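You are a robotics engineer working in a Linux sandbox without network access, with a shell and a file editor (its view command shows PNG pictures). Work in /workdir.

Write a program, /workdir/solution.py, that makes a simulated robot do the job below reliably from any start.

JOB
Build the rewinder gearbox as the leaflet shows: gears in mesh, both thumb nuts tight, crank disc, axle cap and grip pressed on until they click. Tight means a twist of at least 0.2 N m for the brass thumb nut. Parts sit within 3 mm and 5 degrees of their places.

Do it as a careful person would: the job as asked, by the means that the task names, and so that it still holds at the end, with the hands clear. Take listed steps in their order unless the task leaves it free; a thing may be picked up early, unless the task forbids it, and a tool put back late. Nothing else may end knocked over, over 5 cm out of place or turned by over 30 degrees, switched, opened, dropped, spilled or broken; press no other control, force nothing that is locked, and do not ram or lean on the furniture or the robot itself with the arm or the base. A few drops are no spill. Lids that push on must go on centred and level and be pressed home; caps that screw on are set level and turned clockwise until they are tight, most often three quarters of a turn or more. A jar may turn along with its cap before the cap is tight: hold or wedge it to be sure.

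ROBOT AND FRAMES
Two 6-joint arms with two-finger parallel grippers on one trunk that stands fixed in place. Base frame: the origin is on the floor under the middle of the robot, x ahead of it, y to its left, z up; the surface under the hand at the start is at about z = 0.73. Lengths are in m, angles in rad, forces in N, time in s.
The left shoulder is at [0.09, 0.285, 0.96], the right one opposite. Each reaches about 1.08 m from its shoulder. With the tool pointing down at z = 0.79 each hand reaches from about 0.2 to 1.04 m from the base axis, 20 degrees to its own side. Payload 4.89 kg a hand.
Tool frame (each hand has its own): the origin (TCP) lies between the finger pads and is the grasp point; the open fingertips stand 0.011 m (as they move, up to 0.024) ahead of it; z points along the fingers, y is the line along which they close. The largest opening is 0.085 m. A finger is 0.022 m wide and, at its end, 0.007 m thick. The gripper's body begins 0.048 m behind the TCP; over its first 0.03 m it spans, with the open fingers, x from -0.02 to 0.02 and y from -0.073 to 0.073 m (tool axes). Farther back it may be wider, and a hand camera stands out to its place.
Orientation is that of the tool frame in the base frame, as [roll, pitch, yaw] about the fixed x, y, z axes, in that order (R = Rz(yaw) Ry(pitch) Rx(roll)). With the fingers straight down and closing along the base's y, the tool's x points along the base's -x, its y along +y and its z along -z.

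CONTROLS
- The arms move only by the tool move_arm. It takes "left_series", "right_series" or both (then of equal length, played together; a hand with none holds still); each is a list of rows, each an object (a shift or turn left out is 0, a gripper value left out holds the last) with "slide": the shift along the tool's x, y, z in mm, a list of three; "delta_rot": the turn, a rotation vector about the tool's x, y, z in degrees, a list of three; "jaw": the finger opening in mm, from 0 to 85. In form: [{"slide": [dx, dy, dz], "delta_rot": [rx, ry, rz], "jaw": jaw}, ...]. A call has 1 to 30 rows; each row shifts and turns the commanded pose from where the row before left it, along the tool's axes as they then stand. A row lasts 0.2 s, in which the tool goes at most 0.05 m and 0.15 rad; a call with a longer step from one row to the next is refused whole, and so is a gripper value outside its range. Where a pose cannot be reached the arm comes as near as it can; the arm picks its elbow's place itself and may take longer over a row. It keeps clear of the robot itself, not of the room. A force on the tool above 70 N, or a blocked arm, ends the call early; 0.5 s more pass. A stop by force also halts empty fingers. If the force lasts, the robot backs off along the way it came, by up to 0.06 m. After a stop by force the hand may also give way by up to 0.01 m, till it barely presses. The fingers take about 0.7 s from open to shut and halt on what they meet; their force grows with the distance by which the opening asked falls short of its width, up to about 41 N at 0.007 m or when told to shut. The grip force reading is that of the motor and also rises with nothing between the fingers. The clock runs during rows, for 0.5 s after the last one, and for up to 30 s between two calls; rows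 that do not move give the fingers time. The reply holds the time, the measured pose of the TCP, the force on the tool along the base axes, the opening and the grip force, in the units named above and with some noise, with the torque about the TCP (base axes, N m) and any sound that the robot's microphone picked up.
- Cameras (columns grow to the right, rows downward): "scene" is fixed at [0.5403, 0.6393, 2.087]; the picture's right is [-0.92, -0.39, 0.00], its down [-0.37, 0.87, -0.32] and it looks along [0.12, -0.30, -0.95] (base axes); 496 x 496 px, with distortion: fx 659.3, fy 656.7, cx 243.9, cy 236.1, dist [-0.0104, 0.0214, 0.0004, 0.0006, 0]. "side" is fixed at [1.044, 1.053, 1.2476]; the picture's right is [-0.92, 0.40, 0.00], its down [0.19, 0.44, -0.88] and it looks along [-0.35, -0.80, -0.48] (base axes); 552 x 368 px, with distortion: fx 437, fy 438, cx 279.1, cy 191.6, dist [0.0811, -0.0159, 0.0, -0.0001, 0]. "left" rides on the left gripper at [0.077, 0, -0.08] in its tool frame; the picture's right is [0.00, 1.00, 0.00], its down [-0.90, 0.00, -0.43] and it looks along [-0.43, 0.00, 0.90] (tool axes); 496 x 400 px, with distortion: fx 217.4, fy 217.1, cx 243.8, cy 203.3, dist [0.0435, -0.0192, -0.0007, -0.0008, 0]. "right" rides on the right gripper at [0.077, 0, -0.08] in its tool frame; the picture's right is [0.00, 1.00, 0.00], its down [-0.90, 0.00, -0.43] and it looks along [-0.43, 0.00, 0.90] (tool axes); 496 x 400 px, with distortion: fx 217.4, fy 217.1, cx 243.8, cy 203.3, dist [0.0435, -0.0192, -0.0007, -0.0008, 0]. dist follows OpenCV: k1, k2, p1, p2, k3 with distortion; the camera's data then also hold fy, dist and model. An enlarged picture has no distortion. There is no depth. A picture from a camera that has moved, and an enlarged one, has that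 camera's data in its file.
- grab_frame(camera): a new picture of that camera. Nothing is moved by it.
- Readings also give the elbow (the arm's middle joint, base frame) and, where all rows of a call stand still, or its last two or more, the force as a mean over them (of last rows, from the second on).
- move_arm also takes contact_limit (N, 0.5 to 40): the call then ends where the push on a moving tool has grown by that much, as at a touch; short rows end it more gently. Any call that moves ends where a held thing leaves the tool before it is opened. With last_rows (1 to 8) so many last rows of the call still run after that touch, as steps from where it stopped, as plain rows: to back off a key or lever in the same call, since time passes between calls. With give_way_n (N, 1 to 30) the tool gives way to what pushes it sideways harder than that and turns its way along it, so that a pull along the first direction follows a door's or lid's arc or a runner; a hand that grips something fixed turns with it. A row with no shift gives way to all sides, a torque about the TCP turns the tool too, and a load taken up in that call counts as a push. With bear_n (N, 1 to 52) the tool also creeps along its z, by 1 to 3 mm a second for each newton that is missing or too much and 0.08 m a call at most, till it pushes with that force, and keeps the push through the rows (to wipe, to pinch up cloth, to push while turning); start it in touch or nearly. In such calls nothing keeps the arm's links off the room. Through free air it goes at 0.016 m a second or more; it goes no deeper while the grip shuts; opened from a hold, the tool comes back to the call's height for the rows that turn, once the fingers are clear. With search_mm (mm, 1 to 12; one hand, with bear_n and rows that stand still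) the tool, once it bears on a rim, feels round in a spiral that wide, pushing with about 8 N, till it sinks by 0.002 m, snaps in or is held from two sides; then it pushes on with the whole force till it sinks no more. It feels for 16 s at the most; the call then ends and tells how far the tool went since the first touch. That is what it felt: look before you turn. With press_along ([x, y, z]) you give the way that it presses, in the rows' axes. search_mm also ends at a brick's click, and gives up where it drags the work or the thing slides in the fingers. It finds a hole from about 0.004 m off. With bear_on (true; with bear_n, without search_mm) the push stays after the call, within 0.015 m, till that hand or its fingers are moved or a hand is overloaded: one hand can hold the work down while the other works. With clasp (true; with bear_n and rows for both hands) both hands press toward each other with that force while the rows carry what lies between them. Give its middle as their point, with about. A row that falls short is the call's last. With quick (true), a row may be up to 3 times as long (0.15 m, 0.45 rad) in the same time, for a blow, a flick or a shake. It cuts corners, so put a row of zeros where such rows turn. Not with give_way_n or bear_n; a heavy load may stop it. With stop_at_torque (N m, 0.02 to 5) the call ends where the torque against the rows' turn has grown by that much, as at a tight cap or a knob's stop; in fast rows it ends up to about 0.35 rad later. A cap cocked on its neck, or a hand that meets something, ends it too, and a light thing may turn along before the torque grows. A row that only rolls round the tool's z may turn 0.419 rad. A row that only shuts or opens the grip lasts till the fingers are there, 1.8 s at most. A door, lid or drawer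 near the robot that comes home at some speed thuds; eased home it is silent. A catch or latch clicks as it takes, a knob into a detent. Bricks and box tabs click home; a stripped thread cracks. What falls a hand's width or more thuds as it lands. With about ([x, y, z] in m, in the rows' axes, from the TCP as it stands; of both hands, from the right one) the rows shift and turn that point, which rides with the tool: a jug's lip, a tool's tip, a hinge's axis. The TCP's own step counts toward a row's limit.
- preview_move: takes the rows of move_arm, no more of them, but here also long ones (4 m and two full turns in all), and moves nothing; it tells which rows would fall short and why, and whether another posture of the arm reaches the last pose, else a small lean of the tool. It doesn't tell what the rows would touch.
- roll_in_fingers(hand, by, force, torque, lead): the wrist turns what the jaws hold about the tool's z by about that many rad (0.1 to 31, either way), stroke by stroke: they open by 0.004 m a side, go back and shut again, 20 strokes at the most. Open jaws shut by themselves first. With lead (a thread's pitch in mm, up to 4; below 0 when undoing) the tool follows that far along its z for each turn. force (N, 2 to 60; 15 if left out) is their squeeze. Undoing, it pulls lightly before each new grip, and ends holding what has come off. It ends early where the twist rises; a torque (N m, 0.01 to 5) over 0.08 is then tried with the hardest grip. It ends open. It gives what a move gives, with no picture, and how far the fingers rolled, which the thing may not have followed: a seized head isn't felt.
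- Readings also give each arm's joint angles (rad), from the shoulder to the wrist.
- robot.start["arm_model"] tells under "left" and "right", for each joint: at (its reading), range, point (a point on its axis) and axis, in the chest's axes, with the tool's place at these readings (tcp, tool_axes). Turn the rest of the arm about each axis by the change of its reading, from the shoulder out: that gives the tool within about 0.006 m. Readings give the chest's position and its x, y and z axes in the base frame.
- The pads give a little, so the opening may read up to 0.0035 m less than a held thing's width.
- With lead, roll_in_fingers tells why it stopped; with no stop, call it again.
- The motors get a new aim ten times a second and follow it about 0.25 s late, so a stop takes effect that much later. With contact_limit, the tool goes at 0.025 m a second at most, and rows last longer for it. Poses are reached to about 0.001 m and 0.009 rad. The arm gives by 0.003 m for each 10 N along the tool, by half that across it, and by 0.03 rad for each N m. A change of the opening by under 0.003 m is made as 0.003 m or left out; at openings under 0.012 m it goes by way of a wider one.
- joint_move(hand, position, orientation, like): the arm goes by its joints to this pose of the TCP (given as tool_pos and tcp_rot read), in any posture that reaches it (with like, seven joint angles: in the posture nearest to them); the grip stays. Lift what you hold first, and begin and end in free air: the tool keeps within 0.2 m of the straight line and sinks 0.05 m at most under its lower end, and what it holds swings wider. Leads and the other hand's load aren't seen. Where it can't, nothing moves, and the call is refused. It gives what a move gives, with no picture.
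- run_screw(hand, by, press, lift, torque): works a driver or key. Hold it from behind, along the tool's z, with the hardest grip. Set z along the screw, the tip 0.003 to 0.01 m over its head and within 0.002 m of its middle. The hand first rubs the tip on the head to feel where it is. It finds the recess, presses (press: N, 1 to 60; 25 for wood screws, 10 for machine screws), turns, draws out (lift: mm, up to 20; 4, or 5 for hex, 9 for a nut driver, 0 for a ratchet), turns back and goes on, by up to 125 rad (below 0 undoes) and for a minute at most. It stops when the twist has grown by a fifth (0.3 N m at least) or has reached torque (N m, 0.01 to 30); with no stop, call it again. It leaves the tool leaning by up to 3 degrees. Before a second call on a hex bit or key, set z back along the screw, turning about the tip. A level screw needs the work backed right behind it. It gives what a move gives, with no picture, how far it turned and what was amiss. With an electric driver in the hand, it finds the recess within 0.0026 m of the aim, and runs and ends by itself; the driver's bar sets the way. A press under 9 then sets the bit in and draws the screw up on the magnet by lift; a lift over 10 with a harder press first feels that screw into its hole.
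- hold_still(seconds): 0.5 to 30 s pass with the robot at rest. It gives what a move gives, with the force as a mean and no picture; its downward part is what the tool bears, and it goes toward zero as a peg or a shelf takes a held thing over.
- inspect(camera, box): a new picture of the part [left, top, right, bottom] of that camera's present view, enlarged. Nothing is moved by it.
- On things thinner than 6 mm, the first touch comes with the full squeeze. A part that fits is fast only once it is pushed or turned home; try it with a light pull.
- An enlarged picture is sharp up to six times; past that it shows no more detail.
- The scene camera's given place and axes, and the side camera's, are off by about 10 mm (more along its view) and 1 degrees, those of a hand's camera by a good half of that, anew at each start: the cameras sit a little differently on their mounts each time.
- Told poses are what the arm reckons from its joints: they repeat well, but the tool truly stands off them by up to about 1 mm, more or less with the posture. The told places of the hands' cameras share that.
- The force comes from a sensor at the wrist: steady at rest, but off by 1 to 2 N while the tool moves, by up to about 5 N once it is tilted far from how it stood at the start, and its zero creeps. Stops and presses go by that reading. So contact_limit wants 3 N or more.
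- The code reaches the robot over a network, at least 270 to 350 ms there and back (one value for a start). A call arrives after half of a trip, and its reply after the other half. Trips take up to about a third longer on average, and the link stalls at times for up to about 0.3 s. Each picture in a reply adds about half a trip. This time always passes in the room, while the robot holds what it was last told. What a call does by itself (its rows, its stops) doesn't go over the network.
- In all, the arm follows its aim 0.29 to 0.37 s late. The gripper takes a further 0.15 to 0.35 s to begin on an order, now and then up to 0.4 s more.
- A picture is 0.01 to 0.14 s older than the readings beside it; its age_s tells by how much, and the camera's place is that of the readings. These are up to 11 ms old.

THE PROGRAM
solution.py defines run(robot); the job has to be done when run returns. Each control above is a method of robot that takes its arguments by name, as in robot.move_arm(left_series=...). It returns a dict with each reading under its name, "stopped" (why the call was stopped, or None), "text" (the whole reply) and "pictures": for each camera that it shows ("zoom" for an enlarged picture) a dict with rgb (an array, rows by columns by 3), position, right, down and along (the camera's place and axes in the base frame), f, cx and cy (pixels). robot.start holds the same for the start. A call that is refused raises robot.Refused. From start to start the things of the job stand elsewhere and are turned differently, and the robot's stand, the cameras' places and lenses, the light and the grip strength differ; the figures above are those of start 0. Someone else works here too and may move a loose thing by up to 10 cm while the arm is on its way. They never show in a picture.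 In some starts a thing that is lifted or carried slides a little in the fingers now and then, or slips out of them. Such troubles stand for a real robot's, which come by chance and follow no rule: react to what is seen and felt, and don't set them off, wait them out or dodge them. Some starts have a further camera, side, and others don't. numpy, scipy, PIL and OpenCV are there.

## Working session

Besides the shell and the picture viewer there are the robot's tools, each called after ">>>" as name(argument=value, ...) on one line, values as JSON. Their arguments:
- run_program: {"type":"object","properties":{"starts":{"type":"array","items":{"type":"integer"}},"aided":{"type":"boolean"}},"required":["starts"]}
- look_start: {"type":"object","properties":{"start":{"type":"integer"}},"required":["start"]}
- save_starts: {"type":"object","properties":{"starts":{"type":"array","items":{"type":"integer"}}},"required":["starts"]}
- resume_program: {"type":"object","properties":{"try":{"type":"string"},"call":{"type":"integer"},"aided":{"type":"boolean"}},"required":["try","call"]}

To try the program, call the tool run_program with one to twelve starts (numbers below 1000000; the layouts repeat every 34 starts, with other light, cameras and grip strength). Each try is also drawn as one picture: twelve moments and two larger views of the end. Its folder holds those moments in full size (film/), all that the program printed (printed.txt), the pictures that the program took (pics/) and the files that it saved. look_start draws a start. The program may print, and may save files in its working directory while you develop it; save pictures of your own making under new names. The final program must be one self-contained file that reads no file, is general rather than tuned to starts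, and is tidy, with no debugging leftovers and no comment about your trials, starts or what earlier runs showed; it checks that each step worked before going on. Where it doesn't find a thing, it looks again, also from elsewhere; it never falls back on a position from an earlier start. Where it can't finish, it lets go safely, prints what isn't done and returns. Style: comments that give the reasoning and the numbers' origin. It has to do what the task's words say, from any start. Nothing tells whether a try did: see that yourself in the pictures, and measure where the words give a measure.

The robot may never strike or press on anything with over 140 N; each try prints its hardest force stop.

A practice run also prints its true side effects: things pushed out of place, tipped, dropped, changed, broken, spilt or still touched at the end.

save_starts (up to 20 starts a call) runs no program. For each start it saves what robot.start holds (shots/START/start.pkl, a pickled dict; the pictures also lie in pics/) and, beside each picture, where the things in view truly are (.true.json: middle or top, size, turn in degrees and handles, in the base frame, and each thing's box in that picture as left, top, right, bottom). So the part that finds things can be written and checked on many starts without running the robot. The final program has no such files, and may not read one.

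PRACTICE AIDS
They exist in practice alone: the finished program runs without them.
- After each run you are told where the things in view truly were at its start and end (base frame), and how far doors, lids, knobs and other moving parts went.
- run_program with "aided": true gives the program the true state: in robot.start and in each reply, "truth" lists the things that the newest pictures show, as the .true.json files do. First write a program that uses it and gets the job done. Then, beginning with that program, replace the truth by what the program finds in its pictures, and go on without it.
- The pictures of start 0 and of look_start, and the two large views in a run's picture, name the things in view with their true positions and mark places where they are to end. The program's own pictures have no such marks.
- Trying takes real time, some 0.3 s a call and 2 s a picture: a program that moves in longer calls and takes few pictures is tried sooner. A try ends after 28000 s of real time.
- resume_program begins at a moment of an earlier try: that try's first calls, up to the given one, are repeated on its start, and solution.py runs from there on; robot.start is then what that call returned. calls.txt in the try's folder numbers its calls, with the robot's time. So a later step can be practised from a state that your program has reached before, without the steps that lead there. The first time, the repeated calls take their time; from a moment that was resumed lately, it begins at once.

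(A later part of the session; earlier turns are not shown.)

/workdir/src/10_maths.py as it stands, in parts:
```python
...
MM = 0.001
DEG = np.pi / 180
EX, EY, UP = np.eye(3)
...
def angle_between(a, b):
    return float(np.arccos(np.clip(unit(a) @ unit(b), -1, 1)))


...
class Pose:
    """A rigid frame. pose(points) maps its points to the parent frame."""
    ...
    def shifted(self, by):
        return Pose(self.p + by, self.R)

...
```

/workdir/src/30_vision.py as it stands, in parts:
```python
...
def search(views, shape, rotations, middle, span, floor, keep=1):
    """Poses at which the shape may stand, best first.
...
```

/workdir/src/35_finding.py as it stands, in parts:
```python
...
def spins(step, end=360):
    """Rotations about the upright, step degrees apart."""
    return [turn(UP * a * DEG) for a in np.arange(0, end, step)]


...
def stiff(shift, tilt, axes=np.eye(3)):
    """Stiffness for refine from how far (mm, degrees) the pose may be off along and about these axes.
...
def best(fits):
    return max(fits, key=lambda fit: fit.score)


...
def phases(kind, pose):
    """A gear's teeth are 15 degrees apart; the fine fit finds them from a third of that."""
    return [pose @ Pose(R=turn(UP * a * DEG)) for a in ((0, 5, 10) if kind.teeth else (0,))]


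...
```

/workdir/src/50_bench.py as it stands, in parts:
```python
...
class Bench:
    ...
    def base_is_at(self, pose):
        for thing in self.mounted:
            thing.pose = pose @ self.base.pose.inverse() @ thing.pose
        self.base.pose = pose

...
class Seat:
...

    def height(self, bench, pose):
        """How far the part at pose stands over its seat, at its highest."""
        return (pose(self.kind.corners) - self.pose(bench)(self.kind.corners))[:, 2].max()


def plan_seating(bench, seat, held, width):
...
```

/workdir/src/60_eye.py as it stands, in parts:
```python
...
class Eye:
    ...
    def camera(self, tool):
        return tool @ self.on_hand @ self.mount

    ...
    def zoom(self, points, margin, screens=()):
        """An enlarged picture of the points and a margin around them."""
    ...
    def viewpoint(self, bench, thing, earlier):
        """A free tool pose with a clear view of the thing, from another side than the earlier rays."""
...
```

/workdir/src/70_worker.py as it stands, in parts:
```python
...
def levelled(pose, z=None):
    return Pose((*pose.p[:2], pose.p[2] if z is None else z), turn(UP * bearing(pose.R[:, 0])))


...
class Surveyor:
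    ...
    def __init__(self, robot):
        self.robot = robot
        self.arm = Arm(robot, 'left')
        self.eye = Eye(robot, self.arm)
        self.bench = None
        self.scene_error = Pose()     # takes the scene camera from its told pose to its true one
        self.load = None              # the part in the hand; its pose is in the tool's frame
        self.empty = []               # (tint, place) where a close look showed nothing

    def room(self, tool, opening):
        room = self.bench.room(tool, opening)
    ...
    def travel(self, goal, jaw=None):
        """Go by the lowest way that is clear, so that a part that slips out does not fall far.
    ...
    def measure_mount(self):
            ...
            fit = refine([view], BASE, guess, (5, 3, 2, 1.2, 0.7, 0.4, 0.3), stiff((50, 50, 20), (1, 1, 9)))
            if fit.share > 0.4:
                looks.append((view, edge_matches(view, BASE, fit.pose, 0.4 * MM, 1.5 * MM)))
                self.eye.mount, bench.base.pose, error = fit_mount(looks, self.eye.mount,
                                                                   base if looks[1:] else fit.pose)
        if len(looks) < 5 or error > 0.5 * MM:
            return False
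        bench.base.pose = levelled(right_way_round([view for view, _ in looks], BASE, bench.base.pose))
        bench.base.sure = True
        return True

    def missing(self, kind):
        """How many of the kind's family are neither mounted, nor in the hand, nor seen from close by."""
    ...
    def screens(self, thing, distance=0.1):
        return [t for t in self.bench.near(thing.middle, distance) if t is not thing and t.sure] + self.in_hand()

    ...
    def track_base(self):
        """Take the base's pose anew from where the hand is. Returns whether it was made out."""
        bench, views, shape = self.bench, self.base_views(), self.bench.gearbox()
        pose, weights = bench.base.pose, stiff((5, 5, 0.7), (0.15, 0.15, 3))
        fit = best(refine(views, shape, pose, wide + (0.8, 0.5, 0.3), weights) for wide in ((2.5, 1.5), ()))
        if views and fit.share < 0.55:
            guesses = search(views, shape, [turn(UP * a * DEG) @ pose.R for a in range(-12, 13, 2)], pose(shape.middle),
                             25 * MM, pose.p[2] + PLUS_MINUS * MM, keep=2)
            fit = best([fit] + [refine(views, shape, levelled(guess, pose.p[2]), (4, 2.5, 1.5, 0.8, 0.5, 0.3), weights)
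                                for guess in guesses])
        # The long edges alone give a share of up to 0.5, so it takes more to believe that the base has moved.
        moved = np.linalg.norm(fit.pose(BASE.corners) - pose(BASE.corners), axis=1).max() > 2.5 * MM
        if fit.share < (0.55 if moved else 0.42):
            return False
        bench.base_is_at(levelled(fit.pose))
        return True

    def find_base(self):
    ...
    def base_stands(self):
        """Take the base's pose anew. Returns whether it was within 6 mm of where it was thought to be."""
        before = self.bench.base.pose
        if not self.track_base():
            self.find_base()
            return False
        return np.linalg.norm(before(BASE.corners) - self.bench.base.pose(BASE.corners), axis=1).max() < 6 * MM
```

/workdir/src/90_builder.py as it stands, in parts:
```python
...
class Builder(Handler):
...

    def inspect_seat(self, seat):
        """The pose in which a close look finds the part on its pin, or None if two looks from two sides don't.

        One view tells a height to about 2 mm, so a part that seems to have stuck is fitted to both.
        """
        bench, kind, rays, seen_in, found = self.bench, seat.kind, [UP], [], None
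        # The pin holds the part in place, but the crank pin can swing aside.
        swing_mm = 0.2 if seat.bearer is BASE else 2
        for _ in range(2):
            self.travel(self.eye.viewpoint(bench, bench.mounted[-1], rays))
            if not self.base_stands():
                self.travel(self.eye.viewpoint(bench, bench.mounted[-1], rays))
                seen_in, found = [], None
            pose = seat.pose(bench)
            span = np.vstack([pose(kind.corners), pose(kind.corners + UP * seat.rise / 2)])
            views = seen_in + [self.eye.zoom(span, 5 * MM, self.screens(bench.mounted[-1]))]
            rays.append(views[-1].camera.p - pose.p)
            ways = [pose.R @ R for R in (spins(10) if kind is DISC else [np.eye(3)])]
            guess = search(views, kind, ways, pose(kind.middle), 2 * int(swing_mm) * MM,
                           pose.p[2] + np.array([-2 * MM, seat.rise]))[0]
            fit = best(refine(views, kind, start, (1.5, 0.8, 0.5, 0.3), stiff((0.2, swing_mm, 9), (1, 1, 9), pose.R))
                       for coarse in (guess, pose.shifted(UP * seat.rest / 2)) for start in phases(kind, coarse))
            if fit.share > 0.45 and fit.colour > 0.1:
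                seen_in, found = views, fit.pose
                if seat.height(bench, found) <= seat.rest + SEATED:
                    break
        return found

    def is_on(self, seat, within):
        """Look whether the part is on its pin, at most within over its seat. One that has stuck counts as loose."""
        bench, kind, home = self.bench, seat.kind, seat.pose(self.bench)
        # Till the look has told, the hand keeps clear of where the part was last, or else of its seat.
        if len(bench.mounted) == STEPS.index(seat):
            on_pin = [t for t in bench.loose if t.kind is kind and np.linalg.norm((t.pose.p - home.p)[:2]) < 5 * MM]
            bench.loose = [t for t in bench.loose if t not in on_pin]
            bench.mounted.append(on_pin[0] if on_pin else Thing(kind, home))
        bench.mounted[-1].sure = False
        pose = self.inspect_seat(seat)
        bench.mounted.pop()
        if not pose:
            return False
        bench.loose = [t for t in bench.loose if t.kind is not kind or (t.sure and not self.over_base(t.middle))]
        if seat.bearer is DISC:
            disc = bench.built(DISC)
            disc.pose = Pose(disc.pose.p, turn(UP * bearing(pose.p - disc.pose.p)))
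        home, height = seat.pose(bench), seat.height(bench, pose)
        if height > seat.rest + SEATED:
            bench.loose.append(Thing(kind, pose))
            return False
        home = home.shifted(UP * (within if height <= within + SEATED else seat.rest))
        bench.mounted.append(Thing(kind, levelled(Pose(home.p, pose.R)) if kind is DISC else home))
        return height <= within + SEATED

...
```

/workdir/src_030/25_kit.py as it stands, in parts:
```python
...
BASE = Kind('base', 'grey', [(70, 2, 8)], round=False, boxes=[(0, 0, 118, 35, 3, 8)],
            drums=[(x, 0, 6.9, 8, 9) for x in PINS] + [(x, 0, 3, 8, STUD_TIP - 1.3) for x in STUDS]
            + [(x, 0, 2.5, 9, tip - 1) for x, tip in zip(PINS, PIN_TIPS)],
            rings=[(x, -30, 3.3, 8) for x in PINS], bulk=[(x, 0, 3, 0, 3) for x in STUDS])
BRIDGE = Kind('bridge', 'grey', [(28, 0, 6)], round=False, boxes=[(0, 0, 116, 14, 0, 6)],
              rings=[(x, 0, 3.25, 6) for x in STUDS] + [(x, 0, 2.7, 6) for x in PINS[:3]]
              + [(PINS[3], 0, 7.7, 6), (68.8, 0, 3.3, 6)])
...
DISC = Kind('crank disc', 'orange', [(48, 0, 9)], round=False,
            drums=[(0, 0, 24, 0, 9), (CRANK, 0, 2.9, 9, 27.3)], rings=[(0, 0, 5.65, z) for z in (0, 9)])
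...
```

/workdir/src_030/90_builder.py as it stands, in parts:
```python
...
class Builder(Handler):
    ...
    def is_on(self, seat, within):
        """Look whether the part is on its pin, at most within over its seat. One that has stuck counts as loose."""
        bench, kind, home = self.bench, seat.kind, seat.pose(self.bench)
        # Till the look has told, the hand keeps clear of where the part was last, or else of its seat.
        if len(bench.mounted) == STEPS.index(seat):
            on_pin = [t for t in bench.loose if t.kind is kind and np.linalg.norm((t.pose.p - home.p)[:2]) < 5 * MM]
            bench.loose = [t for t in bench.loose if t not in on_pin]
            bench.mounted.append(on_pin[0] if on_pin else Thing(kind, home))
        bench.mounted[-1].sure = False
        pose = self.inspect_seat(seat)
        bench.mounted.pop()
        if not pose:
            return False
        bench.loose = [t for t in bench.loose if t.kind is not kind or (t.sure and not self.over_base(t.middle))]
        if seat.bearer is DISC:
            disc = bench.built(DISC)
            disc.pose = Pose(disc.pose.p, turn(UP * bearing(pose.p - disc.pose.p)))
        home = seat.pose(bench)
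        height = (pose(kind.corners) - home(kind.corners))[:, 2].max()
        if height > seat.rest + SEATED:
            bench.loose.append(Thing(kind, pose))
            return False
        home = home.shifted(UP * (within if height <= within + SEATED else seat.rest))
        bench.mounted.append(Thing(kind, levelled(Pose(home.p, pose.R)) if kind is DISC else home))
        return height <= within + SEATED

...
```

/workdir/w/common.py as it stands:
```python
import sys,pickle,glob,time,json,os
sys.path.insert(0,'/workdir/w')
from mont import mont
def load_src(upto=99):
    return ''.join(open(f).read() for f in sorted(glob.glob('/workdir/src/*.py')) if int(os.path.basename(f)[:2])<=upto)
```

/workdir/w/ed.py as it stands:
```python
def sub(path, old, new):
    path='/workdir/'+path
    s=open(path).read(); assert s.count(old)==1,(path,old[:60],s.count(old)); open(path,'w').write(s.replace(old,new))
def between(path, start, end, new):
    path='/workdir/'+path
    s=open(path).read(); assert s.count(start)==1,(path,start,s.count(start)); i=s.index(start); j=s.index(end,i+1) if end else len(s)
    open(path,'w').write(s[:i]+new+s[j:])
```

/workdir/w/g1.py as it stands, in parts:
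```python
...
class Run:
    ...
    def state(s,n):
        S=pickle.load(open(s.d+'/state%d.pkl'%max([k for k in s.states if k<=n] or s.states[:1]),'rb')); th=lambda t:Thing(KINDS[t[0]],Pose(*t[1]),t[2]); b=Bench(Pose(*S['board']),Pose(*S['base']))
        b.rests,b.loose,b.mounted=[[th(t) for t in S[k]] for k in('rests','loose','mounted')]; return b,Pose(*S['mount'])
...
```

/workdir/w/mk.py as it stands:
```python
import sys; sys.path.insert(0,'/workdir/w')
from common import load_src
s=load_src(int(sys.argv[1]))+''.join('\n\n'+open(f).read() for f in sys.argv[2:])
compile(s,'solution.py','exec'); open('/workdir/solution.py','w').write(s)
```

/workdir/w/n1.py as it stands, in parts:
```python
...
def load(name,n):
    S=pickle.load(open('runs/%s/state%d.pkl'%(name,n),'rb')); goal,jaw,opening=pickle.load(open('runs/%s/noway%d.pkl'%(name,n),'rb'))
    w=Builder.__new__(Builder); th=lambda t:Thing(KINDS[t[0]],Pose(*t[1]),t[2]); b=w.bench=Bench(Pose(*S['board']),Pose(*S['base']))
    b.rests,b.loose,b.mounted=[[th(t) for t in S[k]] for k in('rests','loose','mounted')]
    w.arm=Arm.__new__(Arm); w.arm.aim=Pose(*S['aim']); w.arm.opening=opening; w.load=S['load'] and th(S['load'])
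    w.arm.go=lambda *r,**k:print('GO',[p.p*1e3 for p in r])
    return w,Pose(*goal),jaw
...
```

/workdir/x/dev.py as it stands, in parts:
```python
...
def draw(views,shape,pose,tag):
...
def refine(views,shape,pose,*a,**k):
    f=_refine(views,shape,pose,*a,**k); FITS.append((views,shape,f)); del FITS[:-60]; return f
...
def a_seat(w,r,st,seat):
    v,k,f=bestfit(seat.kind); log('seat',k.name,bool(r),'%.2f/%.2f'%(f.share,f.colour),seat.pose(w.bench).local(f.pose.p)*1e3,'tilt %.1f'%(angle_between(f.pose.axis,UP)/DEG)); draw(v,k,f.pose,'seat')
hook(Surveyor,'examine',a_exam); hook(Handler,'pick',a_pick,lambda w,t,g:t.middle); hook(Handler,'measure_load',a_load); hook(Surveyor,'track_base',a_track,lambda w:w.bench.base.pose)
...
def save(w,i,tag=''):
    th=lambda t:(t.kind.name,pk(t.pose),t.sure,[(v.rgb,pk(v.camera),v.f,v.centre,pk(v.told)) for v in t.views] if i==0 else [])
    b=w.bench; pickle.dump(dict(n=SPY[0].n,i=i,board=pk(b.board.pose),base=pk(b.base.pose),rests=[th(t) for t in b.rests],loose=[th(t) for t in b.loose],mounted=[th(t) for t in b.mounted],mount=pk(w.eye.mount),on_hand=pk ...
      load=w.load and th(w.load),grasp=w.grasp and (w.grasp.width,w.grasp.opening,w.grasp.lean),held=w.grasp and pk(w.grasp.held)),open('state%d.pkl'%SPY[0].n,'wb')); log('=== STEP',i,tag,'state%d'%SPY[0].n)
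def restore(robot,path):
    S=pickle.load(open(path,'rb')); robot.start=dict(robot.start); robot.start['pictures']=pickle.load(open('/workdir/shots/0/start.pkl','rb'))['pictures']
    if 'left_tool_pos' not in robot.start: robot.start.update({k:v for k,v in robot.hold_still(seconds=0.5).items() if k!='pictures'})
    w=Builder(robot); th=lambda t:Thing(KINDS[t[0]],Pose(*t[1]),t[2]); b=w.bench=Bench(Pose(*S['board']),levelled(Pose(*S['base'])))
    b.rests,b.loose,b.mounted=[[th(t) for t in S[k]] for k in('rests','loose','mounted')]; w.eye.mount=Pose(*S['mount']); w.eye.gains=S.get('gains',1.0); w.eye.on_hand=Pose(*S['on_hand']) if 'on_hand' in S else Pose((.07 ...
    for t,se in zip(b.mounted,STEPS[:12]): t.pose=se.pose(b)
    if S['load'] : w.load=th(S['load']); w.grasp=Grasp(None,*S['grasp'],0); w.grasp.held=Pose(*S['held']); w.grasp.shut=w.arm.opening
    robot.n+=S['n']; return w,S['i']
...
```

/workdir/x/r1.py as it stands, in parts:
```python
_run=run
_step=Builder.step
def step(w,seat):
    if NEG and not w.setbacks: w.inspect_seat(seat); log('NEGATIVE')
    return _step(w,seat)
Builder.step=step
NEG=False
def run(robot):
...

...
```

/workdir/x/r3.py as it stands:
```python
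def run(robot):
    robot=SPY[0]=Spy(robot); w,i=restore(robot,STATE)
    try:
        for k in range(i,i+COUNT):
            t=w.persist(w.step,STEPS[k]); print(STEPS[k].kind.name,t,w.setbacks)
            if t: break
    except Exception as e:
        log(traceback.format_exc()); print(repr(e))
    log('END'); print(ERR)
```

View /tmp/m.png

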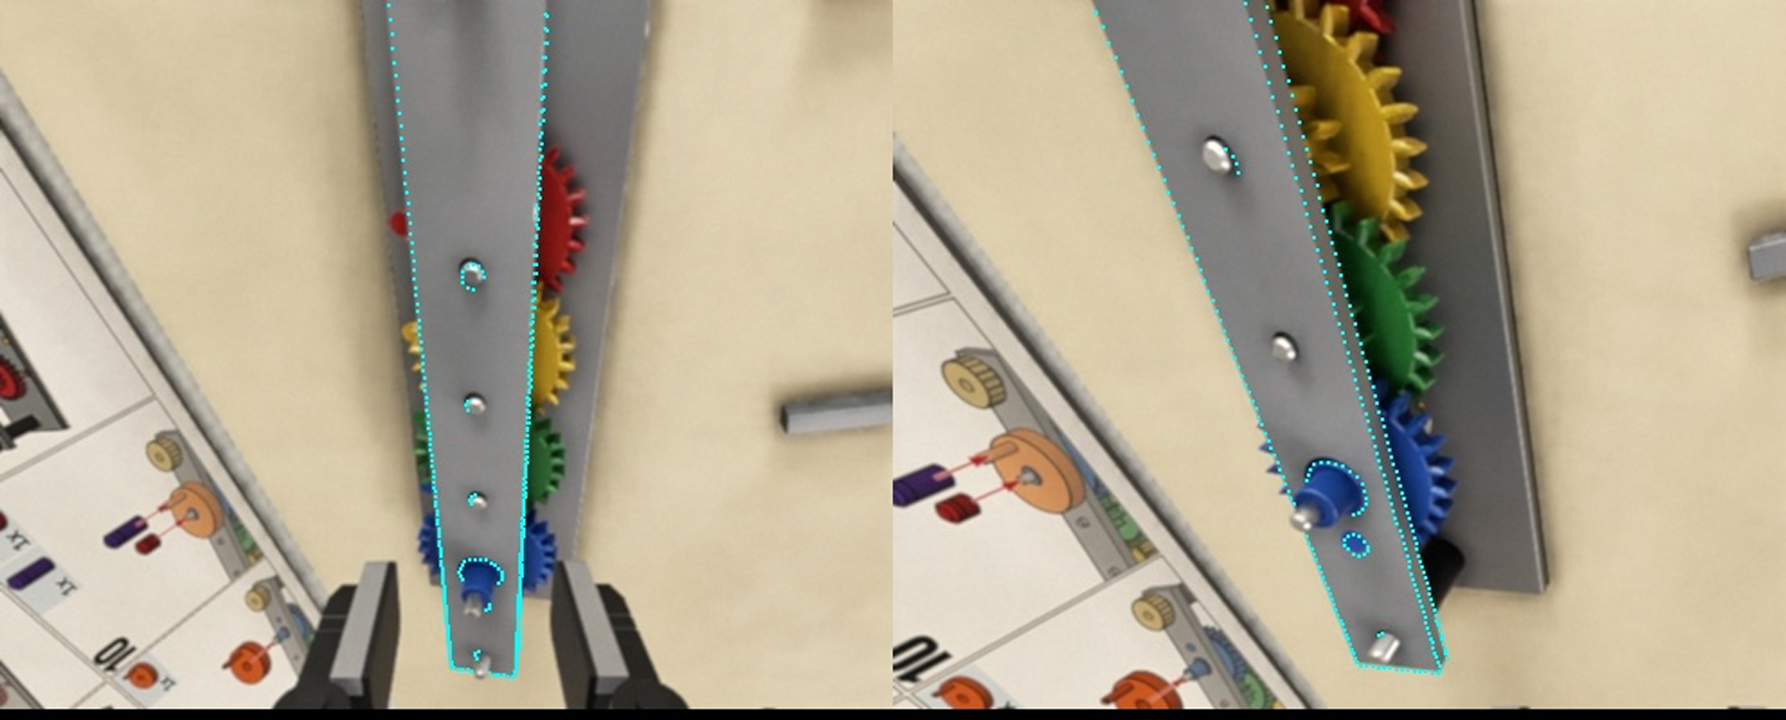

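```bash
cd /workdir && cat > w/z1.py <<'E'
import re,glob,pickle,collections,numpy as np
S=collections.defaultdict(list)
for f in sorted(glob.glob('runs/03[013]_*/log.txt')):
    d=f[:-8]; zs=[]; z=None; tight=False
    for l in open(f):
        m=re.search(r'STEP (-?\d+) .*state(\d+)',l)
        if m and m[1]!='-1':
            z=pickle.load(open(d+'/state%s.pkl'%m[2],'rb'))['base'][0][2]*1e3; tight=False
            if not zs: zs=[z]*3
        if z is None: continue
        if 'borne' in l: tight=True
        m=re.search(r'  base True [\d.]+ \d \[(.*?)\]',l)
        if m: z+=float(m[1].split()[2]); zs.append(z)
        m=re.search(r'seat (.*) True ([\d.]+)/([\d.]+) \[(.*)\] tilt ([\d.]+)',l)
        if m: h=float(m[4].split()[2]); S['seat '+m[1]+(' home' if tight else '')].append([h,h+z-np.median(zs)])
        m=re.search(r'lift 0 lower (.*) (-?[\d.]+)$',l)
        if m: h=float(m[2]); S['lower '+m[1]].append([h,h+z-np.median(zs)])
for k in sorted(S):
    a=np.array(S[k]); print('%-22s %3d'%(k,len(a)),' | '.join('min %5.2f med %5.2f max %5.2f sd %.2f'%(c.min(),np.median(c),c.max(),1.48*np.median(abs(c-np.median(c)))) for c in a.T))
E
python3 w/z1.py
```

```text
lower axle cap          34 min -0.30 med  0.70 max  2.00 sd 0.44 | min -0.19 med  0.80 max  1.91 sd 0.42
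lower blue gear         34 min -0.30 med  0.20 max  2.40 sd 0.52 | min -0.28 med  0.44 max  1.89 sd 0.45
lower bridge            37 min -0.50 med  0.60 max  1.90 sd 0.59 | min -0.60 med  0.36 max  1.71 sd 0.53
lower crank disc        34 min -1.70 med -0.85 max  0.60 sd 0.44 | min -1.42 med -0.65 max  0.02 sd 0.28
lower green gear        34 min  0.00 med  0.80 max  2.30 sd 0.59 | min -0.23 med  0.65 max  1.72 sd 0.49
lower grip              34 min -1.90 med  0.65 max  2.10 sd 0.30 | min -2.49 med  0.52 max  1.61 sd 0.46
lower pillar            69 min -1.00 med  0.30 max  3.10 sd 0.74 | min -0.69 med  0.34 max  3.19 sd 0.41
lower red gear          35 min -0.40 med  0.60 max  2.00 sd 0.30 | min  0.11 med  0.65 max  2.34 sd 0.34
lower thumb nut         68 min -0.70 med  0.40 max  1.40 sd 0.67 | min -0.26 med  0.60 max  2.12 sd 0.54
lower yellow gear       35 min -1.10 med  0.70 max  7.40 sd 0.59 | min -0.66 med  0.79 max  7.57 sd 0.48
seat axle cap           34 min  1.66 med  2.16 max  3.08 sd 0.28 | min  1.31 med  2.18 max  2.89 sd 0.31
seat blue gear          34 min -0.96 med -0.43 max  1.04 sd 0.32 | min -0.74 med  0.03 max  1.07 sd 0.28
seat bridge             41 min -1.04 med  0.55 max  2.97 sd 0.95 | min -0.27 med  0.52 max  2.38 sd 0.64
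seat crank disc         35 min  0.04 med  1.20 max  2.10 sd 0.30 | min -0.19 med  1.31 max  2.61 sd 0.56
seat green gear         34 min -0.47 med  0.10 max  1.39 sd 0.32 | min -1.09 med  0.24 max  1.04 sd 0.58
seat grip               34 min  0.69 med  2.08 max  3.55 sd 0.67 | min  0.84 med  2.11 max  3.88 sd 0.56
seat medium spacer      34 min -0.75 med -0.26 max  0.67 sd 0.35 | min -1.54 med  0.17 max  0.70 sd 0.46
seat pillar             68 min -1.30 med -0.27 max  1.56 sd 0.65 | min -0.85 med -0.15 max  1.66 sd 0.28
seat red gear           35 min -0.73 med -0.08 max  0.86 sd 0.33 | min -0.57 med  0.29 max  1.19 sd 0.25
seat short spacer       34 min -0.86 med -0.28 max  0.58 sd 0.30 | min -1.39 med  0.12 max  0.75 sd 0.42
seat tall spacer        34 min -0.96 med -0.49 max  0.77 sd 0.37 | min -1.04 med  0.05 max  0.64 sd 0.38
seat thumb nut          68 min  5.17 med  5.72 max  7.15 sd 0.37 | min  5.47 med  5.97 max  7.33 sd 0.33
seat thumb nut home     68 min -0.44 med  0.26 max  1.88 sd 0.62 | min -0.61 med  0.48 max  1.59 sd 0.46
seat yellow gear        34 min -0.85 med -0.09 max  0.72 sd 0.40 | min -1.57 med  0.28 max  1.04 sd 0.35
```

```bash
cd /workdir && cat > /tmp/e.py <<'E'
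from ed import *
between('src/90_builder.py',"    def inspect_seat(self, seat):","    def is_on(self, seat, within):",'''    def inspect_seat(self, seat):
        """The pose in which a close look finds the part on its pin, or None if two looks from two sides don't."""
        bench, kind, rays = self.bench, seat.kind, [UP]
        # The pin holds the part in place, but the crank pin can swing aside.
        swing_mm = 0.2 if seat.bearer is BASE else 2
        for _ in range(2):
            self.travel(self.eye.viewpoint(bench, bench.mounted[-1], rays))
            if not self.base_stands():
                self.travel(self.eye.viewpoint(bench, bench.mounted[-1], rays))
            pose = seat.pose(bench)
            span = np.vstack([pose(kind.corners), pose(kind.corners + UP * seat.rise / 2)])
            views = [self.eye.zoom(span, 5 * MM, self.screens(bench.mounted[-1]))]
            rays.append(views[0].camera.p - pose.p)
            ways = [pose.R @ R for R in (spins(10) if kind is DISC else [np.eye(3)])]
            guess = search(views, kind, ways, pose(kind.middle), 2 * int(swing_mm) * MM,
                           pose.p[2] + np.array([-2 * MM, seat.rise]))[0]
            fit = best(refine(views, kind, start, (1.5, 0.8, 0.5, 0.3), stiff((0.2, swing_mm, 9), (1, 1, 9), pose.R))
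                       for coarse in (guess, pose.shifted(UP * seat.rest / 2)) for start in phases(kind, coarse))
            if fit.share > 0.45 and fit.colour > 0.1:
                return fit.pose
        return None

''')
sub('src/90_builder.py',"""        home, height = seat.pose(bench), seat.height(bench, pose)
""","""        home = seat.pose(bench)
        height = (pose(kind.corners) - home(kind.corners))[:, 2].max()
        if kind is BRIDGE:
            # A lean of 0.7 degrees, which one view can feign, lifts its far end by this; a stuck end is 6 mm high.
            height -= 1.5 * MM
""")
sub('src/50_bench.py',"""
    def height(self, bench, pose):
        \"\"\"How far the part at pose stands over its seat, at its highest.\"\"\"
        return (pose(self.kind.corners) - self.pose(bench)(self.kind.corners))[:, 2].max()
""","")
sub('src/70_worker.py',"""        self.empty = []               # (tint, place) where a close look showed nothing
""","""        self.empty = []               # (tint, place) where a close look showed nothing
        self.base_heights = []        # one from each look at the base
""")
sub('src/70_worker.py',"""        bench.base.sure = True
        return True
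""","""        bench.base.sure = True
        self.base_heights = [bench.base.pose.p[2]] * 3
        return True
""")
sub('src/70_worker.py',"""        bench.base_is_at(levelled(fit.pose))
        return True
""","""        # One look tells its height to about 1.5 mm. That never changes, so all looks are pooled.
        self.base_heights.append(fit.pose.p[2])
        bench.base_is_at(levelled(fit.pose, np.median(self.base_heights)))
        return True
""")
sub('x/dev.py',"w.eye.mount=Pose(*S['mount']);","w.base_heights=S.get('heights') or [np.median([pickle.load(open(f,'rb'))['base'][0][2] for f in __import__('glob').glob(os.path.dirname(path)+'/state*.pkl')])]*20; w.eye.mount=Pose(*S['mount']);")
sub('x/dev.py',"gains=w.eye.gains,","gains=w.eye.gains,heights=w.base_heights,")
sub('x/dev.py',"'tilt %.1f'%(angle_between(f.pose.axis,UP)/DEG)); draw(v,k,f.pose,'seat')","'tilt %.1f'%(angle_between(f.pose.axis,UP)/DEG),'top %.1f'%((f.pose(k.corners)-seat.pose(w.bench)(k.corners))[:,2].max()*1e3)); draw(v,k,f.pose,'seat')")
E
PYTHONPATH=w python3 /tmp/e.py; python3 w/mk.py 90 x/dev.py x/r3.py x/cfg.py; cat x/cfg.py; awk 'length>120' src/*.py
```

```text
STATE='/workdir/runs/033_start79/state355.pkl'; COUNT=1
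```

>>> resume_program(try="033_start79", call=355)

```text
start 79: the program ran to its end; ended at 802 s after 26 calls; force stops 0; side effects: none; picture: runs/037_start79/film.png
truly, at the start (base frame, m): gearbox base middle [0.742, 0.34, 0.777], turned 33.0 degrees; train gear middle [1.031, 0.556, 0.754], turned -2.0 degrees; short gear spacer middle [0.81, 0.626, 0.746], turned 32.0 degrees; train gear middle [0.906, 0.354, 0.755], turned -139.0 degrees; medium gear spacer middle [0.676, 0.56, 0.737], turned 52.0 degrees; train gear middle [0.973, 0.479, 0.75], turned 167.0 degrees; tall gear spacer middle [0.653, 0.563, 0.743], turned -117.0 degrees; train gear middle [0.764, 0.673, 0.743], turned 40.0 degrees; gearbox pillar middle [0.844, 0.298, 0.761], turned 141.0 degrees; gearbox pillar middle [0.665, 0.059, 0.749], turned -158.0 degrees; gearbox bridge middle [0.639, 0.401, 0.754], turned -135.0 degrees; brass thumb nut middle [0.519, 0.41, 0.737], turned -53.0 degrees; brass thumb nut middle [0.503, 0.273, 0.748], turned -13.0 degrees; crank disc middle [0.511, 0.1, 0.756], turned -25.0 degrees; axle cap middle [0.463, 0.065, 0.737], turned 87.0 degrees; crank grip middle [0.525, 0.186, 0.748], turned -14.0 degrees
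truly, at the end (base frame, m): gearbox base middle [0.739, 0.341, 0.777], turned 33.0 degrees; train gear middle [0.695, 0.313, 0.769], turned -89.0 degrees; train gear middle [0.724, 0.332, 0.773], turned -113.0 degrees; train gear middle [0.753, 0.35, 0.777], turned -176.0 degrees; train gear middle [0.783, 0.369, 0.791], turned 43.0 degrees; gearbox pillar middle [0.826, 0.397, 0.769], turned 174.0 degrees; gearbox pillar middle [0.652, 0.285, 0.769], turned -126.0 degrees; gearbox bridge middle [0.739, 0.341, 0.791], turned 33.0 degrees; brass thumb nut middle [0.519, 0.41, 0.737], turned -53.0 degrees; brass thumb nut middle [0.504, 0.273, 0.748], turned -13.0 degrees; crank disc middle [0.511, 0.1, 0.756], turned -25.0 degrees; axle cap middle [0.463, 0.065, 0.737], turned 87.0 degrees; crank grip middle [0.527, 0.185, 0.749], turned -31.0 degrees; beige work board middle [0.716, 0.344, 0.74], turned -135.0 degrees; gearbox leaflet middle [0.903, 0.157, 0.863], turned -135.0 degrees
bridge None 0
[]
```

```bash
cd /workdir && cut -c1-150 runs/037_start79/log.txt | tail -7; python3 w/mk.py 90 x/dev.py x/r1.py
```

```text
370 782s   load 0.72 [-0.15 -0.09 20.66] axis [-0.19  0.04] at [-0.08  0.56 77.99] yaw -0.15
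372 788s   feel 29.5 left 6.4 dF [-2.5 -0.3  3.2]
373 791s lift 0 lower bridge 0.7
375 796s   feel 34.6 left 0.0 dF [-0.3  0.8 -0.6]
380 799s   base True 0.50 3 [ 0.12 -0.   -1.15] [ 0.04 -0.   -0.02]
381 799s seat bridge True 0.66/0.81 [-0.02  0.21  1.06] tilt 0.5 top 2.1
381 799s END
```

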